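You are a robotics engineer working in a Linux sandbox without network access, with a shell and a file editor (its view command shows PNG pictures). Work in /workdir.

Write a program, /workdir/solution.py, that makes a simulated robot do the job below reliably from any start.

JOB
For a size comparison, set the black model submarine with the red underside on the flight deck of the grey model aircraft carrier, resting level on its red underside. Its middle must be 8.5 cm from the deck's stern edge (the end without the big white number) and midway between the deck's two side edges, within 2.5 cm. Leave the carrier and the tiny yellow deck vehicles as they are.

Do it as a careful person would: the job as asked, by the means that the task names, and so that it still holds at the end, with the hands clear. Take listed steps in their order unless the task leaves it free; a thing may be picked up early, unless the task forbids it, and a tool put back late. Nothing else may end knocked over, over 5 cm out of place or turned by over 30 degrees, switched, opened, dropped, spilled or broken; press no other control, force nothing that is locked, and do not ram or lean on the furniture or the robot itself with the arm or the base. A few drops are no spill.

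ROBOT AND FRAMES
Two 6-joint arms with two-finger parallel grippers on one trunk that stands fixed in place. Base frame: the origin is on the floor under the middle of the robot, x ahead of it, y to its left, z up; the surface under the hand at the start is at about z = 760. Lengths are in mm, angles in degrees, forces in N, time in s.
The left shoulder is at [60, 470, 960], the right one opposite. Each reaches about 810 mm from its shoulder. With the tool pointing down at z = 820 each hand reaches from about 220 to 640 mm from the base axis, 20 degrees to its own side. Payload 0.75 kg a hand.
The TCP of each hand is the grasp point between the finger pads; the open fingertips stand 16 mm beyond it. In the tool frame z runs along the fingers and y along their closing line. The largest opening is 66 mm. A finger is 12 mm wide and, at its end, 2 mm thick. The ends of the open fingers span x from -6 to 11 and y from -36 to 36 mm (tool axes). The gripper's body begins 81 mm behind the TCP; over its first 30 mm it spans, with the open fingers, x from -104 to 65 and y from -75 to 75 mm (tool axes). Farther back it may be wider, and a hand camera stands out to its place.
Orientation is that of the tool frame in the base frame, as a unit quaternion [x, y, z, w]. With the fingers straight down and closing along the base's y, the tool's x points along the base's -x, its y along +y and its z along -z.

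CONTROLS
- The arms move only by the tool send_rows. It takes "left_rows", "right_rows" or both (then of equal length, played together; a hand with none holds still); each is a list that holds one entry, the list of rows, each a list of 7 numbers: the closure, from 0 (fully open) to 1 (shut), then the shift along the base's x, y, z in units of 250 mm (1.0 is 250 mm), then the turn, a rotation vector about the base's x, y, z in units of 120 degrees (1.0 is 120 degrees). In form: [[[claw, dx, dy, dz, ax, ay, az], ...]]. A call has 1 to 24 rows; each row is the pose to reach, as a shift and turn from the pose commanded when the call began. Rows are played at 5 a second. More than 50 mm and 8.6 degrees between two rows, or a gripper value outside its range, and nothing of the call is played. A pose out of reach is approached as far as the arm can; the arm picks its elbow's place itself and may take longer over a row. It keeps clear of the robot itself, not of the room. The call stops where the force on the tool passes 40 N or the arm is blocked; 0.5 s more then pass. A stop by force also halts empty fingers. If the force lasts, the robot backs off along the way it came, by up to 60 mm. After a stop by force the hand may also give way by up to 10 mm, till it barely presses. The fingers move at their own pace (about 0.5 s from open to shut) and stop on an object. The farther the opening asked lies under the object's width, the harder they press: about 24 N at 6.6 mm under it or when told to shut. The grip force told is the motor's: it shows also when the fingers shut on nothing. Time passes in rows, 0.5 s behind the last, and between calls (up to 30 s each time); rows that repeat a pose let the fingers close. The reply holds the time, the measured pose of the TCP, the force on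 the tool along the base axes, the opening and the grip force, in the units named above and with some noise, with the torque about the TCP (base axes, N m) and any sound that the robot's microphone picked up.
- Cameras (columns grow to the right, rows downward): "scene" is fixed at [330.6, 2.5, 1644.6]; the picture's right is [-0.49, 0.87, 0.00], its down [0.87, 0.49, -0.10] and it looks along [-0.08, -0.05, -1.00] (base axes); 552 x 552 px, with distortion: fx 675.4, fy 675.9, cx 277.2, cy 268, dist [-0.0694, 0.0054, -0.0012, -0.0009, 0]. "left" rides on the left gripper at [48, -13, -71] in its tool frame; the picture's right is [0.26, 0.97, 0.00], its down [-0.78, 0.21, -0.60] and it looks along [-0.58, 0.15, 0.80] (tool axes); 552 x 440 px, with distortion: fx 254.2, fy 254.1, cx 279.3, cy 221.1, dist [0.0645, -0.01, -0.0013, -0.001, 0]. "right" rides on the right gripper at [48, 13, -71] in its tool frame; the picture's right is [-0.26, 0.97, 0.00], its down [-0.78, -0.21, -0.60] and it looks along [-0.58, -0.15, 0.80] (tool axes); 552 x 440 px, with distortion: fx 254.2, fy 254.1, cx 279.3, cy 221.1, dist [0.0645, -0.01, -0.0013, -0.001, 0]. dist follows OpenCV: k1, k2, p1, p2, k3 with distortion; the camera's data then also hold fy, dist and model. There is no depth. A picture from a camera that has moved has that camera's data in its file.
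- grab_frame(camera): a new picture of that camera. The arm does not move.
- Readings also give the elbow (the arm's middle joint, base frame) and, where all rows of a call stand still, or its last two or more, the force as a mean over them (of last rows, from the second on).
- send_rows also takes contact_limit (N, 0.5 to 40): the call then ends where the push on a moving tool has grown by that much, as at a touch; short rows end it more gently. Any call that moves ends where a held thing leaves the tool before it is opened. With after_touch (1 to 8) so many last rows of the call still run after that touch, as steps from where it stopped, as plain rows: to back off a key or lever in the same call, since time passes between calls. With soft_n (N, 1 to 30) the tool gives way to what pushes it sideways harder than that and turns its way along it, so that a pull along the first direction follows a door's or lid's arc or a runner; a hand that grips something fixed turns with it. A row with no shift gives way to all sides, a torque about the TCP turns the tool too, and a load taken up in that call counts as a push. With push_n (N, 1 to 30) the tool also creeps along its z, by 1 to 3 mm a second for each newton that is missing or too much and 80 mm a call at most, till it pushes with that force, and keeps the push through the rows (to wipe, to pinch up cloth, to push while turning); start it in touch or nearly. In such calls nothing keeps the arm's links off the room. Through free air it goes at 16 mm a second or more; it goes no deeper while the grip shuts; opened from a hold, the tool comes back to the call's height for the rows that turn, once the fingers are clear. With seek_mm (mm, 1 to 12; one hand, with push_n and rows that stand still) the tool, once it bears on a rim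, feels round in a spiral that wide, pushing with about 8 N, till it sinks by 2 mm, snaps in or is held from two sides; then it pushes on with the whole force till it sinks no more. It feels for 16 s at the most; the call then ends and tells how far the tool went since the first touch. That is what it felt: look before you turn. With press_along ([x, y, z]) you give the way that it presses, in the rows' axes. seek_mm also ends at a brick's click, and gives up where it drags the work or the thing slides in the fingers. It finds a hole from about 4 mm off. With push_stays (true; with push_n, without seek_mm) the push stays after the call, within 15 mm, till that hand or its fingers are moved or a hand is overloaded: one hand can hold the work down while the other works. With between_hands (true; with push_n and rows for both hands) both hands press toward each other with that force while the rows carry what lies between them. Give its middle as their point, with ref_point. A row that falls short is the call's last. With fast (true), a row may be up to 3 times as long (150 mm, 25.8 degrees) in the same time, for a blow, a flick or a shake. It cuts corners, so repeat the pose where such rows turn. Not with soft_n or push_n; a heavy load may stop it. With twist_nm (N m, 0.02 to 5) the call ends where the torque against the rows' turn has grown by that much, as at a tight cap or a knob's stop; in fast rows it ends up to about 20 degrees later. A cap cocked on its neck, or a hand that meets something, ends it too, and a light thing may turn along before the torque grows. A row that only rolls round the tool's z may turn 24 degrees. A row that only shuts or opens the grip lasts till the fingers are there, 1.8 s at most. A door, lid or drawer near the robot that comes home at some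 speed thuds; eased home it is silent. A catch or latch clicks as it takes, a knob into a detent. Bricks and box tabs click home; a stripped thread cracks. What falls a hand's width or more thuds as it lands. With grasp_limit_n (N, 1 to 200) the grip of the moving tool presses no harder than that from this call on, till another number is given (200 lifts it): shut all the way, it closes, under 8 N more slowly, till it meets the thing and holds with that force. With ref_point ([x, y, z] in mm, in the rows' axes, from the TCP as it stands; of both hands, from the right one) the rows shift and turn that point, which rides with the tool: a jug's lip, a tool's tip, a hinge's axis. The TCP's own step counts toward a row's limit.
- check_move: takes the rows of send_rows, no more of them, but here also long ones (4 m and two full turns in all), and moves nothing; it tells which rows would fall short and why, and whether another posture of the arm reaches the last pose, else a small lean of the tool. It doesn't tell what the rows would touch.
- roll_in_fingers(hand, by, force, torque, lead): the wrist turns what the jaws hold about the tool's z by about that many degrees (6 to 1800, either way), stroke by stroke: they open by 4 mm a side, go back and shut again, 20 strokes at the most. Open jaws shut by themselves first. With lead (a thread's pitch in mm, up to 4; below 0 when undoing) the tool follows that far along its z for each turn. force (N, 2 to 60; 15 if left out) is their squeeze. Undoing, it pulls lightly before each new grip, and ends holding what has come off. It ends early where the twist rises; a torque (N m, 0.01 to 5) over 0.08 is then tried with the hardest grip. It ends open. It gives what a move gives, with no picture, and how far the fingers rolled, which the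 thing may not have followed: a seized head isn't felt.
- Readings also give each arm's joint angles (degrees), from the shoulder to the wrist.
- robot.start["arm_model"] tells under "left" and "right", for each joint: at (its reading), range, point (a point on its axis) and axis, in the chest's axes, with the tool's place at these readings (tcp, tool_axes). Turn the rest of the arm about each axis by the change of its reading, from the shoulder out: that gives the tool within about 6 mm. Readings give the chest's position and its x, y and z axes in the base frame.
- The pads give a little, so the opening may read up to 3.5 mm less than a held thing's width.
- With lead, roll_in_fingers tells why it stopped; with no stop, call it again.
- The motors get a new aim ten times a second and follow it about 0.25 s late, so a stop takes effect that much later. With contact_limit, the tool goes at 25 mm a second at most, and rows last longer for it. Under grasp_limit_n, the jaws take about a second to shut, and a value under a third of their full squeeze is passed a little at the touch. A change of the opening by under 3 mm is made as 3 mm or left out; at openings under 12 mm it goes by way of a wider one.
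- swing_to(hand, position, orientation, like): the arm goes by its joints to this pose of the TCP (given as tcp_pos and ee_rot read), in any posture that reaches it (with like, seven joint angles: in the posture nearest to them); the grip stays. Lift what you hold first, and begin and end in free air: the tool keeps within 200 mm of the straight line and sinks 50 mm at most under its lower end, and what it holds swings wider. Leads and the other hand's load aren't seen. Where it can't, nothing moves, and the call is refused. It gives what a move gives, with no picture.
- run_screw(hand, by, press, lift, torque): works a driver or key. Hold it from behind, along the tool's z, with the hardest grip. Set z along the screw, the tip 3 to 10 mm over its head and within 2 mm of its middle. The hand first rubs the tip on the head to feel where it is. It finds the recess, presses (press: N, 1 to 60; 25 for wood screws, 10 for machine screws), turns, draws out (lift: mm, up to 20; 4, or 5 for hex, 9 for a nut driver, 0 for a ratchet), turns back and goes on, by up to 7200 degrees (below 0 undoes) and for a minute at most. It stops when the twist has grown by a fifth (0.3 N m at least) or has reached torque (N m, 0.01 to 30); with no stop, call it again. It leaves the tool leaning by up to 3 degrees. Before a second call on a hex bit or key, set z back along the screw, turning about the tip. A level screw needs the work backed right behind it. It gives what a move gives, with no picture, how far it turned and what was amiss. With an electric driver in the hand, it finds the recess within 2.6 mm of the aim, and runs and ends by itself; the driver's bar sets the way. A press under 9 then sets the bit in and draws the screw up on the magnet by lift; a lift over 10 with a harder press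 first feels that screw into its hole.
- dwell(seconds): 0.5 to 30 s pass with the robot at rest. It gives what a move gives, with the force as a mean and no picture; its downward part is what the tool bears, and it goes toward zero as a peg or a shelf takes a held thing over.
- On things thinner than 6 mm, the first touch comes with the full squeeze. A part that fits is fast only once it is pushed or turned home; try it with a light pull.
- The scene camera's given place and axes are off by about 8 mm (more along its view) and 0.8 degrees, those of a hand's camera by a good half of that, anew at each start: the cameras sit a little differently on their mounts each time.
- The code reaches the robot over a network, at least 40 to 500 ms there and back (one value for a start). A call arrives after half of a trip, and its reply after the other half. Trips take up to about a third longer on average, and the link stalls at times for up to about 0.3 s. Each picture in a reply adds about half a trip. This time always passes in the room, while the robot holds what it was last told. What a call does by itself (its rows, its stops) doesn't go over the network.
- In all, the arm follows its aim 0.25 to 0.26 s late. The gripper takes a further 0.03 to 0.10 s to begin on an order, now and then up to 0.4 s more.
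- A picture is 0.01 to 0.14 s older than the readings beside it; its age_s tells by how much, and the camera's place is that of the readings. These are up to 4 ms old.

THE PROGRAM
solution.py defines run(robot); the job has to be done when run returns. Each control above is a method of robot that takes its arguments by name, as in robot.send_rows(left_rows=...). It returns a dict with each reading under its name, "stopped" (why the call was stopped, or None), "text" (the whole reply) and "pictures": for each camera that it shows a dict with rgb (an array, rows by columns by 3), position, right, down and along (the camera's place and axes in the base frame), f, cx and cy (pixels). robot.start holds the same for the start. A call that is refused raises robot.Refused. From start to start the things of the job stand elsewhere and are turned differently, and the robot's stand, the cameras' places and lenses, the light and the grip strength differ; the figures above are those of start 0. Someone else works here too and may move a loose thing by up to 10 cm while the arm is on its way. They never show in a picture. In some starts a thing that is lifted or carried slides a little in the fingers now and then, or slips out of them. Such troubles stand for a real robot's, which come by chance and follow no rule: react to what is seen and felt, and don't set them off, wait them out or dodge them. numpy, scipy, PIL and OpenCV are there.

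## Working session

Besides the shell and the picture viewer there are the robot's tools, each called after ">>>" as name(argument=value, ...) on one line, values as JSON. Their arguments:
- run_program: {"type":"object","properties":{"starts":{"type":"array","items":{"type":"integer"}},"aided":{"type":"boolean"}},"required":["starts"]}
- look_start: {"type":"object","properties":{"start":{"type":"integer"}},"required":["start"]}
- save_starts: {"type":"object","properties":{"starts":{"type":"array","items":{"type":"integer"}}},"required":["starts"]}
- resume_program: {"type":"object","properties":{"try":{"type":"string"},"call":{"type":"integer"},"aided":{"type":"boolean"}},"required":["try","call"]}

Start 0 reads:
t: 0.0
left_tcp_pos: [330.6, 126.6, 1012.9]
left_ee_rot: [0.001, 1.0, 0.005, -0.003]
left_contact_force: [-0.6, -0.8, 0.1]
left_moment: [-0.04, -0.03, -0.01]
left_grip_width: 66.1
left_gripper_force: 0.1
left_joint angles: [51.8, 16.1, 0.0, 77.6, 0.0, 87.1, 51.7]
left_elbow: [146.8, 360.1, 1231.9]
right_tcp_pos: [264.8, -118.3, 1087.5]
right_ee_rot: [0.001, 1.0, -0.005, -0.002]
right_contact_force: [-0.1, -0.4, 0.6]
right_moment: [-0.07, 0.02, -0.01]
right_grip_width: 66.1
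right_gripper_force: 0.1
right_joint angles: [59.8, 10.2, 0.0, 71.6, -0.1, 98.8, 59.8]
right_elbow: [116.0, -373.1, 1245.1]
chest position: [0.0, -0.0, 960.1]
chest axes: [[1.0, 0.0, 0.0], [0.0, 1.0, 0.0], [0.0, 0.0, 1.0]]
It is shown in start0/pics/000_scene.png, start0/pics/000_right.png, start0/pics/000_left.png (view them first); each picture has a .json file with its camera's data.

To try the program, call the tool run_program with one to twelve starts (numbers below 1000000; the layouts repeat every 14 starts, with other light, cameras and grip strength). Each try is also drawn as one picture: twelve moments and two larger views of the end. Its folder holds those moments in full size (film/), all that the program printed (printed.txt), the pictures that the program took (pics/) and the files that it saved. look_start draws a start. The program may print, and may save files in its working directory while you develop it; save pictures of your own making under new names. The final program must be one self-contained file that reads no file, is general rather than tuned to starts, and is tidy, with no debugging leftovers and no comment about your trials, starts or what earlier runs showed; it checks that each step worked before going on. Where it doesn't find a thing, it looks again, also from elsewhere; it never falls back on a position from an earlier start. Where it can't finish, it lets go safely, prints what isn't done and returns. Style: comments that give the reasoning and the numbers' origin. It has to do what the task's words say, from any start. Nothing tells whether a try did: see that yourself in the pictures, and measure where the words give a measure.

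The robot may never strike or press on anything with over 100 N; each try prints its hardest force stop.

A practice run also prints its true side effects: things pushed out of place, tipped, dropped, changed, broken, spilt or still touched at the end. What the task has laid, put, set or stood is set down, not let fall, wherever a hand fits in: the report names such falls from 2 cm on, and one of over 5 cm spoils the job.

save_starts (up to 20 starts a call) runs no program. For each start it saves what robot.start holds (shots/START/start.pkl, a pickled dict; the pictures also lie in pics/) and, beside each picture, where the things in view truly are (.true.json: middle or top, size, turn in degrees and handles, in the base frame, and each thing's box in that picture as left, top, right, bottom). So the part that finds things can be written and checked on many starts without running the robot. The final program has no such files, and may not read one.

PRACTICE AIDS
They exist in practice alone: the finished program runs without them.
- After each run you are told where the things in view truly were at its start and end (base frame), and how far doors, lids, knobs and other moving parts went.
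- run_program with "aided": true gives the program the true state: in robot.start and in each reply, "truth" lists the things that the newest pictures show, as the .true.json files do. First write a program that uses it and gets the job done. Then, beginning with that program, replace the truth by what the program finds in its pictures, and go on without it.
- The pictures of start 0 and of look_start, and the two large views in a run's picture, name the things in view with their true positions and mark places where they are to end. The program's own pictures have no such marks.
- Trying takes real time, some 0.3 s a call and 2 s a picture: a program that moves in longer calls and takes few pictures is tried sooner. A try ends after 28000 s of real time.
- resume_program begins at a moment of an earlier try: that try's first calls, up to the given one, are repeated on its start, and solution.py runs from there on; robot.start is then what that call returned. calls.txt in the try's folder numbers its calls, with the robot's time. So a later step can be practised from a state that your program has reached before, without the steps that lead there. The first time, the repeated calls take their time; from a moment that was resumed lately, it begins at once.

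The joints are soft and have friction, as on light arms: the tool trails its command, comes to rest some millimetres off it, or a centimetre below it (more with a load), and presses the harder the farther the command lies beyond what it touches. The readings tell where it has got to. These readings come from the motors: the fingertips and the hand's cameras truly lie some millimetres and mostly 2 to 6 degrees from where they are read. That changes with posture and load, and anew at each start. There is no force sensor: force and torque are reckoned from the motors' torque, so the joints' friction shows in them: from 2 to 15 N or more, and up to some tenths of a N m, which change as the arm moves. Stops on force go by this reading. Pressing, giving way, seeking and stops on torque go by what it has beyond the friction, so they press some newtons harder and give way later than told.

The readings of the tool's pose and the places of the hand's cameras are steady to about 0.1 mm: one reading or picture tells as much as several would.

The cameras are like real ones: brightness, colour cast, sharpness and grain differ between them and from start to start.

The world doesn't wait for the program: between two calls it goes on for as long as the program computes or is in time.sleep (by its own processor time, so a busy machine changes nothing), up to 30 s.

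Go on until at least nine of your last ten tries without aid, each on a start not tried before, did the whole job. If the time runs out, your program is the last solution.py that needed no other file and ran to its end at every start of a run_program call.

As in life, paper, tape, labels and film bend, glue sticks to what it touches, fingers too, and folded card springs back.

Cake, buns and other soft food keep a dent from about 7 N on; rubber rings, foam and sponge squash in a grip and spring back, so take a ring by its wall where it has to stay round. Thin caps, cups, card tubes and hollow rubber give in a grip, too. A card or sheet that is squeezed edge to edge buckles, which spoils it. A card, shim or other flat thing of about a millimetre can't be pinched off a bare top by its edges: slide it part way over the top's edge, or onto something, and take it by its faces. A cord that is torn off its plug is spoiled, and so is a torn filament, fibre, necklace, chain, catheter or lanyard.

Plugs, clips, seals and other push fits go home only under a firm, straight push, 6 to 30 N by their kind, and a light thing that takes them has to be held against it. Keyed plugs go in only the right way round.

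```bash
cd /workdir; ls -laR . | head -50; cat start0/pics/*.json; nproc; python3 -V; python3 -c "import cv2, scipy, numpy; print(cv2.__version__, scipy.__version__, numpy.__version__)"; pip list 2>/dev/null
```

```text
.:
total 16
drwxr-xr-x  4 agent agent 4096 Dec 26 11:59 .
drwxr-xr-x 22 root  root  4096 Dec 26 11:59 ..
drwxr-xr-x  2 agent agent 4096 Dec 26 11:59 pics
drwxr-xr-x  3 agent agent 4096 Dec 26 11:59 start0

./pics:
total 8
drwxr-xr-x 2 agent agent 4096 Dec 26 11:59 .
drwxr-xr-x 4 agent agent 4096 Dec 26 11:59 ..

./start0:
total 12
drwxr-xr-x 3 agent agent 4096 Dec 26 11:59 .
drwxr-xr-x 4 agent agent 4096 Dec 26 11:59 ..
drwxr-xr-x 2 agent agent 4096 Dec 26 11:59 pics

./start0/pics:
total 1048
drwxr-xr-x 2 agent agent   4096 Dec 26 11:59 .
drwxr-xr-x 3 agent agent   4096 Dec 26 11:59 ..
-rw-r--r-- 1 agent agent    273 Jan  1  1970 000_left.json
-rw-r--r-- 1 agent agent 279822 Jan  1  1970 000_left.png
-rw-r--r-- 1 agent agent    274 Jan  1  1970 000_right.json
-rw-r--r-- 1 agent agent 326542 Jan  1  1970 000_right.png
-rw-r--r-- 1 agent agent    273 Jan  1  1970 000_scene.json
-rw-r--r-- 1 agent agent 440348 Jan  1  1970 000_scene.png
{"position": [283.7, 113.6, 1083.6], "right": [-0.2554, 0.9668, 0.0119], "down": [0.7807, 0.1989, 0.5925], "along": [0.5705, 0.1606, -0.8054], "f": 254.2, "cx": 279.3, "cy": 221.1, "fy": 254.1, "dist": [0.0645, -0.01, -0.0013, -0.001, 0], "model": "radial", "age_s": 0.103}{"position": [217.1, -105.1, 1158.2], "right": [0.2563, 0.9665, -0.0105], "down": [0.7777, -0.1998, 0.5959], "along": [0.574, -0.1609, -0.803], "f": 254.2, "cx": 279.3, "cy": 221.1, "fy": 254.1, "dist": [0.0645, -0.01, -0.0013, -0.001, 0], "model": "radial", "age_s": 0.108}{"position": [330.6, 2.5, 1644.6], "right": [-0.4919, 0.8707, 0.0], "down": [0.8666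, 0.4896, -0.097], "along": [-0.0844, -0.0477, -0.9953], "f": 675.4, "cx": 277.2, "cy": 268.0, "fy": 675.9, "dist": [-0.0694, 0.0054, -0.0012, -0.0009, 0], "model": "radial", "age_s": 0.119}2
Python 3.13.15
4.12.0 1.16.1 2.3.5
```

View /workdir/start0/pics/000_scene.png

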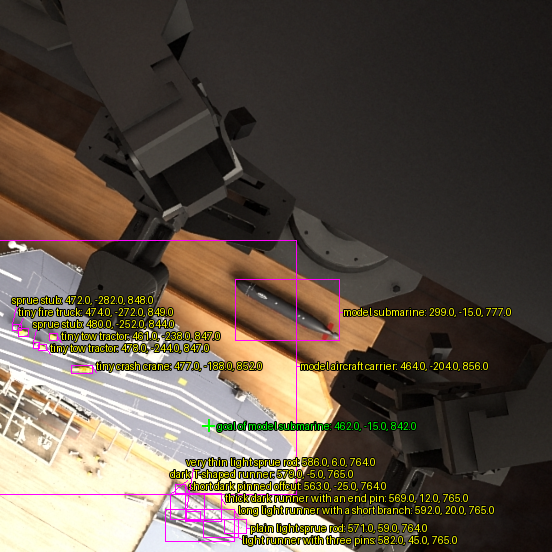

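View /workdir/start0/pics/000_left.png

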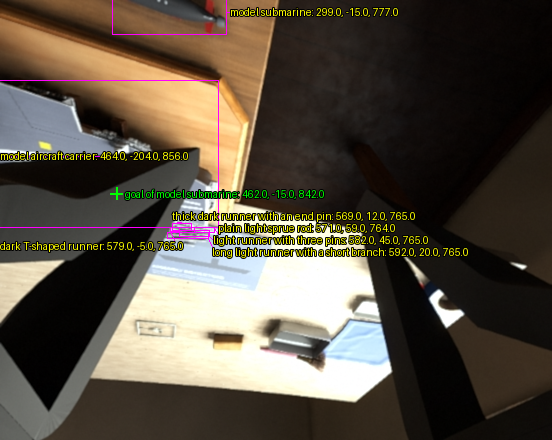

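View /workdir/start0/pics/000_right.png

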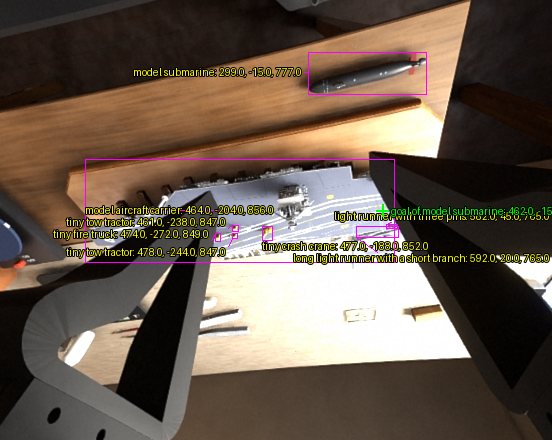

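>>> save_starts(starts=[0,1,2,3,4,5,6,7,8,9,10,11,12,13,14,15,16,17,18,19])

```text
shots/0: start.pkl, pics/000_scene.true.json, pics/000_right.true.json, pics/000_left.true.json
shots/1: start.pkl, pics/000_scene.true.json, pics/000_right.true.json, pics/000_left.true.json
shots/2: start.pkl, pics/000_scene.true.json, pics/000_right.true.json, pics/000_left.true.json
shots/3: start.pkl, pics/000_scene.true.json, pics/000_right.true.json, pics/000_left.true.json
shots/4: start.pkl, pics/000_scene.true.json, pics/000_right.true.json, pics/000_left.true.json
shots/5: start.pkl, pics/000_scene.true.json, pics/000_right.true.json, pics/000_left.true.json
shots/6: start.pkl, pics/000_scene.true.json, pics/000_right.true.json, pics/000_left.true.json
shots/7: start.pkl, pics/000_scene.true.json, pics/000_right.true.json, pics/000_left.true.json
shots/8: start.pkl, pics/000_scene.true.json, pics/000_right.true.json, pics/000_left.true.json
shots/9: start.pkl, pics/000_scene.true.json, pics/000_right.true.json, pics/000_left.true.json
shots/10: start.pkl, pics/000_scene.true.json, pics/000_right.true.json, pics/000_left.true.json
shots/11: start.pkl, pics/000_scene.true.json, pics/000_right.true.json, pics/000_left.true.json
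shots/12: start.pkl, pics/000_scene.true.json, pics/000_right.true.json, pics/000_left.true.json
shots/13: start.pkl, pics/000_scene.true.json, pics/000_right.true.json, pics/000_left.true.json
shots/14: start.pkl, pics/000_scene.true.json, pics/000_right.true.json, pics/000_left.true.json
shots/15: start.pkl, pics/000_scene.true.json, pics/000_right.true.json, pics/000_left.true.json
shots/16: start.pkl, pics/000_scene.true.json, pics/000_right.true.json, pics/000_left.true.json
shots/17: start.pkl, pics/000_scene.true.json, pics/000_right.true.json, pics/000_left.true.json
shots/18: start.pkl, pics/000_scene.true.json, pics/000_right.true.json, pics/000_left.true.json
shots/19: start.pkl, pics/000_scene.true.json, pics/000_right.true.json, pics/000_left.true.json
```

```bash
cd /workdir; ls shots/0 shots/0/pics; cat shots/0/pics/000_scene.true.json; echo; python3 -c "
import pickle
s=pickle.load(open('shots/0/start.pkl','rb'))
for k,v in s.items():
    if k=='pictures':
        for c,p in v.items(): print(c,{a:(b if a!='rgb' else b.shape) for a,b in p.items()})
    else: print(k,v)
"
```

```text
shots/0:
pics
start.pkl

shots/0/pics:
000_left.json
000_left.png
000_left.true.json
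000_right.json
000_right.png
000_right.true.json
000_scene.json
000_scene.png
000_scene.true.json
{"time_s": 0.0, "things": [{"name": "model submarine", "centre": [299.0, -15.0, 777.0], "size": [150.0, 24.0, 34.0], "yaw": 90.0, "tilt": 0, "foot_top_z": [760.0, 794.0], "box": [235, 279, 339, 340]}, {"name": "aft flight deck", "top": [462.0, -15.0, 842.0], "size": [170.0, 60.0], "yaw": 90.0}, {"name": "tiny crash crane", "centre": [477.0, -188.0, 852.0], "size": [17.0, 13.0, 21.0], "yaw": 90.0, "tilt": 0, "foot_top_z": [842.0, 862.0], "box": [71, 365, 92, 373]}, {"name": "model aircraft carrier", "centre": [464.0, -204.0, 856.0], "size": [563.0, 175.0, 144.0], "yaw": 90.0, "tilt": 0, "foot_top_z": [784.0, 928.0], "box": [-13, 240, 296, 494]}, {"name": "tiny tow tractor", "centre": [461.0, -238.0, 847.0], "size": [6.0, 6.0, 10.0], "yaw": 90.0, "tilt": 0, "foot_top_z": [842.0, 852.0], "box": [49, 333, 57, 340]}, {"name": "tiny tow tractor", "centre": [478.0, -244.0, 847.0], "size": [6.0, 5.0, 10.0], "yaw": 90.0, "tilt": 0, "foot_top_z": [842.0, 852.0], "box": [38, 344, 46, 350]}, {"name": "plain light sprue rod", "centre": [571.0, 59.0, 764.0], "size": [31.0, 3.0, 3.0], "yaw": 90.0, "tilt": 0, "foot_top_z": [763.0, 765.0], "box": [224, 519, 246, 533]}, {"name": "sprue stub", "centre": [480.0, -252.0, 844.0], "size": [7.0, 6.0, 3.0], "yaw": 90.0, "tilt": 1, "foot_top_z": [842.0, 845.0], "box": [33, 342, 39, 348]}, {"name": "tiny fire truck", "centre": [474.0, -272.0, 849.0], "size": [8.0, 7.0, 13.0], "yaw": 90.0, "tilt": 0, "foot_top_z": [842.0, 855.0], "box": [18, 328, 28, 336]}, {"name": "sprue stub", "centre": [472.0, -282.0, 848.0], "size": [6.0, 7.0, 12.0], "yaw": 90.0, "tilt": 0, "foot_top_z": [842.0, 854.0], "box": [12, 324, 21, 330]}, {"name": "thick dark runner with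 an end pin", "centre": [569.0, 12.0, 765.0], "size": [55.0, 11.0, 4.0], "yaw": 90.0, "tilt": 0, "foot_top_z": [763.0, 767.0], "box": [185, 493, 221, 521]}, {"name": "light runner with three pins", "centre": [582.0, 45.0, 765.0], "size": [47.0, 8.0, 4.0], "yaw": 90.0, "tilt": 0, "foot_top_z": [763.0, 767.0], "box": [203, 519, 238, 537]}, {"name": "short dark pinned offcut", "centre": [563.0, -25.0, 764.0], "size": [15.0, 5.0, 2.0], "yaw": 90.0, "tilt": 0, "foot_top_z": [763.0, 765.0], "box": [175, 484, 185, 493]}, {"name": "dark T-shaped runner", "centre": [579.0, -5.0, 765.0], "size": [50.0, 10.0, 4.0], "yaw": 90.0, "tilt": 0, "foot_top_z": [763.0, 767.0], "box": [170, 494, 204, 519]}, {"name": "very thin light sprue rod", "centre": [586.0, 6.0, 764.0], "size": [20.0, 3.0, 2.0], "yaw": 90.0, "tilt": 0, "foot_top_z": [763.0, 765.0], "box": [186, 511, 200, 520]}, {"name": "long light runner with a short branch", "centre": [592.0, 20.0, 765.0], "size": [94.0, 16.0, 4.0], "yaw": 90.0, "tilt": 0, "foot_top_z": [763.0, 767.0], "box": [165, 509, 234, 541]}]}
stopped None
text t: 0.0
left_tcp_pos: [330.6, 126.6, 1012.9]
left_ee_rot: [0.001, 1.0, 0.005, -0.003]
left_contact_force: [-0.6, -0.8, 0.1]
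left_moment: [-0.04, -0.03, -0.01]
left_grip_width: 66.1
left_gripper_force: 0.1
left_joint angles: [51.8, 16.1, 0.0, 77.6, 0.0, 87.1, 51.7]
left_elbow: [146.8, 360.1, 1231.9]
right_tcp_pos: [264.8, -118.3, 1087.5]
right_ee_rot: [0.001, 1.0, -0.005, -0.002]
right_contact_force: [-0.1, -0.4, 0.6]
right_moment: [-0.07, 0.02, -0.01]
right_grip_width: 66.1
right_gripper_force: 0.1
right_joint angles: [59.8, 10.2, 0.0, 71.6, -0.1, 98.8, 59.8]
right_elbow: [116.0, -373.1, 1245.1]
chest position: [0.0, -0.0, 960.1]
chest axes: [[1.0, 0.0, 0.0], [0.0, 1.0, 0.0], [0.0, 0.0, 1.0]]
t 0.0
left_tcp_pos [330.6, 126.6, 1012.9]
left_ee_rot [0.001, 1.0, 0.005, -0.003]
left_contact_force [-0.6, -0.8, 0.1]
left_moment [-0.04, -0.03, -0.01]
left_grip_width 66.1
left_gripper_force 0.1
left_joint angles [51.8, 16.1, 0.0, 77.6, 0.0, 87.1, 51.7]
left_elbow [146.8, 360.1, 1231.9]
right_tcp_pos [264.8, -118.3, 1087.5]
right_ee_rot [0.001, 1.0, -0.005, -0.002]
right_contact_force [-0.1, -0.4, 0.6]
right_moment [-0.07, 0.02, -0.01]
right_grip_width 66.1
right_gripper_force 0.1
right_joint angles [59.8, 10.2, 0.0, 71.6, -0.1, 98.8, 59.8]
right_elbow [116.0, -373.1, 1245.1]
chest position [0.0, -0.0, 960.1]
chest axes [[1.0, 0.0, 0.0], [0.0, 1.0, 0.0], [0.0, 0.0, 1.0]]
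scene {'position': array([ 330.6,    2.5, 1644.6]), 'right': array([-0.4919,  0.8707,  0.    ]), 'down': array([ 0.8666,  0.4896, -0.097 ]), 'along': array([-0.0844, -0.0477, -0.9953]), 'f': 675.4, 'cx': 277.2, 'cy': 268.0, 'fy': 675.9, 'dist': array([-0.0694,  0.0054, -0.0012, -0.0009,  0.    ]), 'model': 'radial', 'age_s': 0.119, 'rgb': (552, 552, 3)}
right {'position': array([ 217.1, -105.1, 1158.2]), 'right': array([ 0.2563,  0.9665, -0.0105]), 'down': array([ 0.7777, -0.1998,  0.5959]), 'along': array([ 0.574 , -0.1609, -0.803 ]), 'f': 254.2, 'cx': 279.3, 'cy': 221.1, 'fy': 254.1, 'dist': array([ 0.0645, -0.01  , -0.0013, -0.001 ,  0.    ]), 'model': 'radial', 'age_s': 0.108, 'rgb': (440, 552, 3)}
left {'position': array([ 283.7,  113.6, 1083.6]), 'right': array([-0.2554,  0.9668,  0.0119]), 'down': array([0.7807, 0.1989, 0.5925]), 'along': array([ 0.5705,  0.1606, -0.8054]), 'f': 254.2, 'cx': 279.3, 'cy': 221.1, 'fy': 254.1, 'dist': array([ 0.0645, -0.01  , -0.0013, -0.001 ,  0.    ]), 'model': 'radial', 'age_s': 0.103, 'rgb': (440, 552, 3)}
arm_model {'left': {'at': [51.77, 16.09, 0.0, 77.57, 0.01, 87.1, 51.66], 'range': [[-175.0, 175.0], [-104.0, 70.0], [0.0, 0.0], [2.0, 178.0], [-175.0, 175.0], [-105.0, 126.0], [-175.0, 175.0]], 'point': [[60.0, 470.0, -48.1], [60.0, 470.0, 0.0], [60.0, 470.0, 0.0], [146.9, 359.8, 271.8], [270.4, 203.0, 259.0], [332.1, 124.6, 252.6], [331.3, 125.7, 147.9]], 'axis': [[0.0, 0.0, -1.0], [0.7855, 0.6189, 0.0], [0.0, 0.0, 0.0], [0.7855, 0.6189, 0.0], [-0.6176, 0.7839, 0.0638], [0.7855, 0.6189, -0.0001], [0.0082, -0.0103, 0.9999]], 'slides': [False, False, False, False, False, False, False], 'tcp': [330.6, 126.6, 52.9], 'tool_axes': [[-1.0, 0.001, 0.0074], [0.0011, 0.9999, 0.0103], [-0.0074, 0.0103, -0.9999]]}, 'right': {'at': [59.83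, 10.25, 0.0, 71.57, -0.08, 98.78, 59.82], 'range': [[-175.0, 175.0], [-104.0, 70.0], [0.0, 0.0], [2.0, 178.0], [-175.0, 175.0], [-105.0, 126.0], [-175.0, 175.0]], 'point': [[60.0, -470.0, -48.0], [60.0, -470.0, 0.0], [60.0, -470.0, 0.0], [116.3, -373.2, 284.6], [215.7, -202.1, 313.1], [265.5, -116.5, 327.3], [265.1, -117.5, 222.6]], 'axis': [[0.0, 0.0, 1.0], [-0.8646, 0.5025, 0.0], [0.0, 0.0, 0.0], [-0.8646, 0.5025, 0.0], [0.4974, 0.8558, 0.1424], [-0.8645, 0.5027, -0.0015], [-0.0039, -0.0097, -0.9999]], 'slides': [False, False, False, False, False, False, False], 'tcp': [264.8, -118.4, 127.6], 'tool_axes': [[-1.0, 0.0009, 0.0031], [0.0009, 1.0, -0.0097], [-0.0031, -0.0097, -0.9999]]}}
```

```bash
cd /workdir; mkdir -p dev; cat > dev/mont.py <<'E'
import pickle,numpy as np,cv2,sys
def mont(ims,cols,out,scale=1):
    h=max(i.shape[0] for i in ims);w=max(i.shape[1] for i in ims)
    rows=(len(ims)+cols-1)//cols
    M=np.zeros((rows*h,cols*w,3),np.uint8)
    for k,i in enumerate(ims):
        M[k//cols*h:k//cols*h+i.shape[0],k%cols*w:k%cols*w+i.shape[1]]=i
    if scale!=1: M=cv2.resize(M,None,fx=scale,fy=scale,interpolation=cv2.INTER_AREA if scale<1 else cv2.INTER_CUBIC)
    cv2.imwrite(out,M[...,::-1])
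if __name__=='__main__':
  for cam in ['scene','left','right']:
    ims=[]
    for s in range(14):
        im=pickle.load(open(f'shots/{s}/start.pkl','rb'))['pictures'][cam]['rgb'].copy()
        cv2.putText(im,str(s),(5,25),0,0.9,(0,255,0),2); ims.append(im)
    mont(ims[:6],3,f'dev/m_{cam}_a.png');mont(ims[6:],4,f'dev/m_{cam}_b.png',0.9)
E
python3 dev/mont.py
python3 - <<'E'
import json,pickle
for s in range(20):
    d={}
    for c in ['scene','left','right']:
        t=json.load(open(f'/workdir/shots/{s}/pics/000_{c}.true.json'))
        t=t['things'] if isinstance(t,dict) and 'things' in t else t
        for o in t:
            d[o['name']]=o
    st=pickle.load(open(f'/workdir/shots/{s}/start.pkl','rb'))
    print(s,st['left_tcp_pos'],st['right_tcp_pos'],st['pictures']['scene']['position'])
    for n,o in d.items():
        if 'submarine' in n or 'carrier' in n: print('   ',{k:v for k,v in o.items() if k!='box'})
E
```

```text
0 [330.6, 126.6, 1012.9] [264.8, -118.3, 1087.5] [ 330.6    2.5 1644.6]
    {'name': 'model submarine', 'centre': [299.0, -15.0, 777.0], 'size': [150.0, 24.0, 34.0], 'yaw': 90.0, 'tilt': 0, 'foot_top_z': [760.0, 794.0]}
    {'name': 'model aircraft carrier', 'centre': [464.0, -204.0, 856.0], 'size': [563.0, 175.0, 144.0], 'yaw': 90.0, 'tilt': 0, 'foot_top_z': [784.0, 928.0]}
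1 [346.5, 425.8, 997.8] [353.7, 4.5, 961.5] [  30.5  222.2 1964.6]
    {'name': 'model submarine', 'centre': [343.0, 159.0, 777.0], 'size': [150.0, 24.0, 34.0], 'yaw': 135.0, 'tilt': 0, 'foot_top_z': [760.0, 794.0]}
2 [347.7, 65.3, 962.2] [328.5, -259.4, 1064.2] [ 621.  -116.5 1602.5]
    {'name': 'model submarine', 'centre': [391.0, -162.0, 777.0], 'size': [150.0, 24.0, 34.0], 'yaw': 90.0, 'tilt': 0, 'foot_top_z': [760.0, 794.0]}
    {'name': 'model aircraft carrier', 'centre': [564.0, -204.0, 856.0], 'size': [563.0, 175.0, 144.0], 'yaw': 90.0, 'tilt': 0, 'foot_top_z': [784.0, 928.0]}
3 [318.3, 155.9, 1052.4] [338.8, -102.5, 987.4] [ 687.8  -11.9 1921.6]
    {'name': 'model submarine', 'centre': [346.0, 49.0, 777.0], 'size': [150.0, 24.0, 34.0], 'yaw': 90.0, 'tilt': 0, 'foot_top_z': [760.0, 794.0]}
    {'name': 'model aircraft carrier', 'centre': [514.0, -154.0, 856.0], 'size': [563.0, 175.0, 144.0], 'yaw': 90.0, 'tilt': 0, 'foot_top_z': [784.0, 928.0]}
4 [338.6, 467.7, 995.0] [395.9, -469.3, 1036.5] [ 685.4  172.2 1789. ]
    {'name': 'model submarine', 'centre': [300.0, 157.0, 777.0], 'size': [150.0, 24.0, 34.0], 'yaw': 135.0, 'tilt': 0, 'foot_top_z': [760.0, 794.0]}
5 [340.9, 95.5, 994.6] [381.9, -171.4, 984.1] [ 129.2  -50.2 1600.4]
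    {'name': 'model submarine', 'centre': [387.0, -15.0, 777.0], 'size': [150.0, 24.0, 34.0], 'yaw': 90.0, 'tilt': 0, 'foot_top_z': [760.0, 794.0]}
    {'name': 'model aircraft carrier', 'centre': [564.0, -204.0, 856.0], 'size': [563.0, 175.0, 144.0], 'yaw': 90.0, 'tilt': 0, 'foot_top_z': [784.0, 928.0]}
6 [282.1, 68.9, 1072.2] [356.4, -219.6, 1040.9] [ 102.2  -50.9 1594.4]
    {'name': 'model submarine', 'centre': [371.0, -109.0, 777.0], 'size': [150.0, 24.0, 34.0], 'yaw': 90.0, 'tilt': 0, 'foot_top_z': [760.0, 794.0]}
    {'name': 'model aircraft carrier', 'centre': [514.0, -204.0, 856.0], 'size': [563.0, 175.0, 144.0], 'yaw': 90.0, 'tilt': 0, 'foot_top_z': [784.0, 928.0]}
7 [337.1, 109.3, 1015.7] [322.8, -145.5, 1056.1] [ 671.5 -172.3 1922.6]
    {'name': 'model submarine', 'centre': [338.0, -88.0, 777.0], 'size': [150.0, 24.0, 34.0], 'yaw': 90.0, 'tilt': 0, 'foot_top_z': [760.0, 794.0]}
    {'name': 'model aircraft carrier', 'centre': [514.0, -154.0, 856.0], 'size': [563.0, 175.0, 144.0], 'yaw': 90.0, 'tilt': 0, 'foot_top_z': [784.0, 928.0]}
8 [308.3, 464.1, 1040.0] [288.7, 17.2, 961.8] [  29.7  243.4 1634.5]
    {'name': 'model submarine', 'centre': [304.0, 178.0, 777.0], 'size': [150.0, 24.0, 34.0], 'yaw': 135.0, 'tilt': 0, 'foot_top_z': [760.0, 794.0]}
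9 [339.6, 102.3, 1038.5] [270.6, -102.8, 1081.8] [  29.1  108.4 1592.9]
    {'name': 'model submarine', 'centre': [302.0, -21.0, 777.0], 'size': [150.0, 24.0, 34.0], 'yaw': 90.0, 'tilt': 0, 'foot_top_z': [760.0, 794.0]}
    {'name': 'model aircraft carrier', 'centre': [464.0, -204.0, 856.0], 'size': [563.0, 175.0, 144.0], 'yaw': 90.0, 'tilt': 0, 'foot_top_z': [784.0, 928.0]}
10 [270.3, 106.3, 1080.5] [330.8, -125.2, 1049.2] [  99.1  -87.6 1618.6]
    {'name': 'model submarine', 'centre': [300.0, -76.0, 777.0], 'size': [150.0, 24.0, 34.0], 'yaw': 90.0, 'tilt': 0, 'foot_top_z': [760.0, 794.0]}
    {'name': 'model aircraft carrier', 'centre': [464.0, -104.0, 856.0], 'size': [563.0, 175.0, 144.0], 'yaw': 90.0, 'tilt': 0, 'foot_top_z': [784.0, 928.0]}
11 [326.1, 138.6, 1022.6] [327.5, -134.2, 995.1] [ 470.8   60.6 1622.8]
    {'name': 'model submarine', 'centre': [336.0, -32.0, 777.0], 'size': [150.0, 24.0, 34.0], 'yaw': 90.0, 'tilt': 0, 'foot_top_z': [760.0, 794.0]}
    {'name': 'model aircraft carrier', 'centre': [514.0, -154.0, 856.0], 'size': [563.0, 175.0, 144.0], 'yaw': 90.0, 'tilt': 0, 'foot_top_z': [784.0, 928.0]}
12 [338.3, 105.7, 1018.8] [387.2, -156.4, 963.6] [ 565.   -15.7 1605. ]
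    {'name': 'model submarine', 'centre': [314.0, -83.0, 777.0], 'size': [150.0, 24.0, 34.0], 'yaw': 90.0, 'tilt': 0, 'foot_top_z': [760.0, 794.0]}
    {'name': 'model aircraft carrier', 'centre': [514.0, -154.0, 856.0], 'size': [563.0, 175.0, 144.0], 'yaw': 90.0, 'tilt': 0, 'foot_top_z': [784.0, 928.0]}
13 [375.2, 185.3, 993.9] [270.8, -103.9, 1059.6] [ 602.5   53.1 1601. ]
    {'name': 'model submarine', 'centre': [370.0, 9.0, 777.0], 'size': [150.0, 24.0, 34.0], 'yaw': 90.0, 'tilt': 0, 'foot_top_z': [760.0, 794.0]}
    {'name': 'model aircraft carrier', 'centre': [514.0, -204.0, 856.0], 'size': [563.0, 175.0, 144.0], 'yaw': 90.0, 'tilt': 0, 'foot_top_z': [784.0, 928.0]}
14 [399.9, 122.1, 963.0] [308.7, -173.6, 1058.8] [  46.3   52.4 1594.8]
    {'name': 'model submarine', 'centre': [299.0, -15.0, 777.0], 'size': [150.0, 24.0, 34.0], 'yaw': 90.0, 'tilt': 0, 'foot_top_z': [760.0, 794.0]}
    {'name': 'model aircraft carrier', 'centre': [464.0, -204.0, 856.0], 'size': [563.0, 175.0, 144.0], 'yaw': 90.0, 'tilt': 0, 'foot_top_z': [784.0, 928.0]}
15 [324.3, 392.0, 999.3] [287.3, 32.6, 961.4] [ 319.9  154.9 1636.2]
    {'name': 'model submarine', 'centre': [343.0, 159.0, 777.0], 'size': [150.0, 24.0, 34.0], 'yaw': 135.0, 'tilt': 0, 'foot_top_z': [760.0, 794.0]}
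    {'name': 'model aircraft carrier', 'centre': [508.0, 219.0, 856.0], 'size': [563.0, 175.0, 144.0], 'yaw': 135.0, 'tilt': 0, 'foot_top_z': [784.0, 928.0]}
16 [346.5, 71.2, 962.5] [361.7, -210.5, 1035.2] [ 122.3  -63.4 1601.7]
    {'name': 'model submarine', 'centre': [391.0, -162.0, 777.0], 'size': [150.0, 24.0, 34.0], 'yaw': 90.0, 'tilt': 0, 'foot_top_z': [760.0, 794.0]}
    {'name': 'model aircraft carrier', 'centre': [564.0, -204.0, 856.0], 'size': [563.0, 175.0, 144.0], 'yaw': 90.0, 'tilt': 0, 'foot_top_z': [784.0, 928.0]}
17 [310.9, 170.9, 1077.3] [324.4, -141.5, 998.1] [ 521.5  151.6 1593.6]
    {'name': 'model submarine', 'centre': [346.0, 49.0, 777.0], 'size': [150.0, 24.0, 34.0], 'yaw': 90.0, 'tilt': 0, 'foot_top_z': [760.0, 794.0]}
    {'name': 'model aircraft carrier', 'centre': [514.0, -154.0, 856.0], 'size': [563.0, 175.0, 144.0], 'yaw': 90.0, 'tilt': 0, 'foot_top_z': [784.0, 928.0]}
18 [357.0, 454.9, 1008.2] [287.5, 28.9, 961.2] [ 203.7  143.3 1668.4]
    {'name': 'model submarine', 'centre': [300.0, 157.0, 777.0], 'size': [150.0, 24.0, 34.0], 'yaw': 135.0, 'tilt': 0, 'foot_top_z': [760.0, 794.0]}
19 [320.5, 151.4, 1014.0] [375.2, -184.9, 984.7] [ 290.3  -59.1 1640.6]
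    {'name': 'model submarine', 'centre': [387.0, -15.0, 777.0], 'size': [150.0, 24.0, 34.0], 'yaw': 90.0, 'tilt': 0, 'foot_top_z': [760.0, 794.0]}
    {'name': 'model aircraft carrier', 'centre': [564.0, -204.0, 856.0], 'size': [563.0, 175.0, 144.0], 'yaw': 90.0, 'tilt': 0, 'foot_top_z': [784.0, 928.0]}
```

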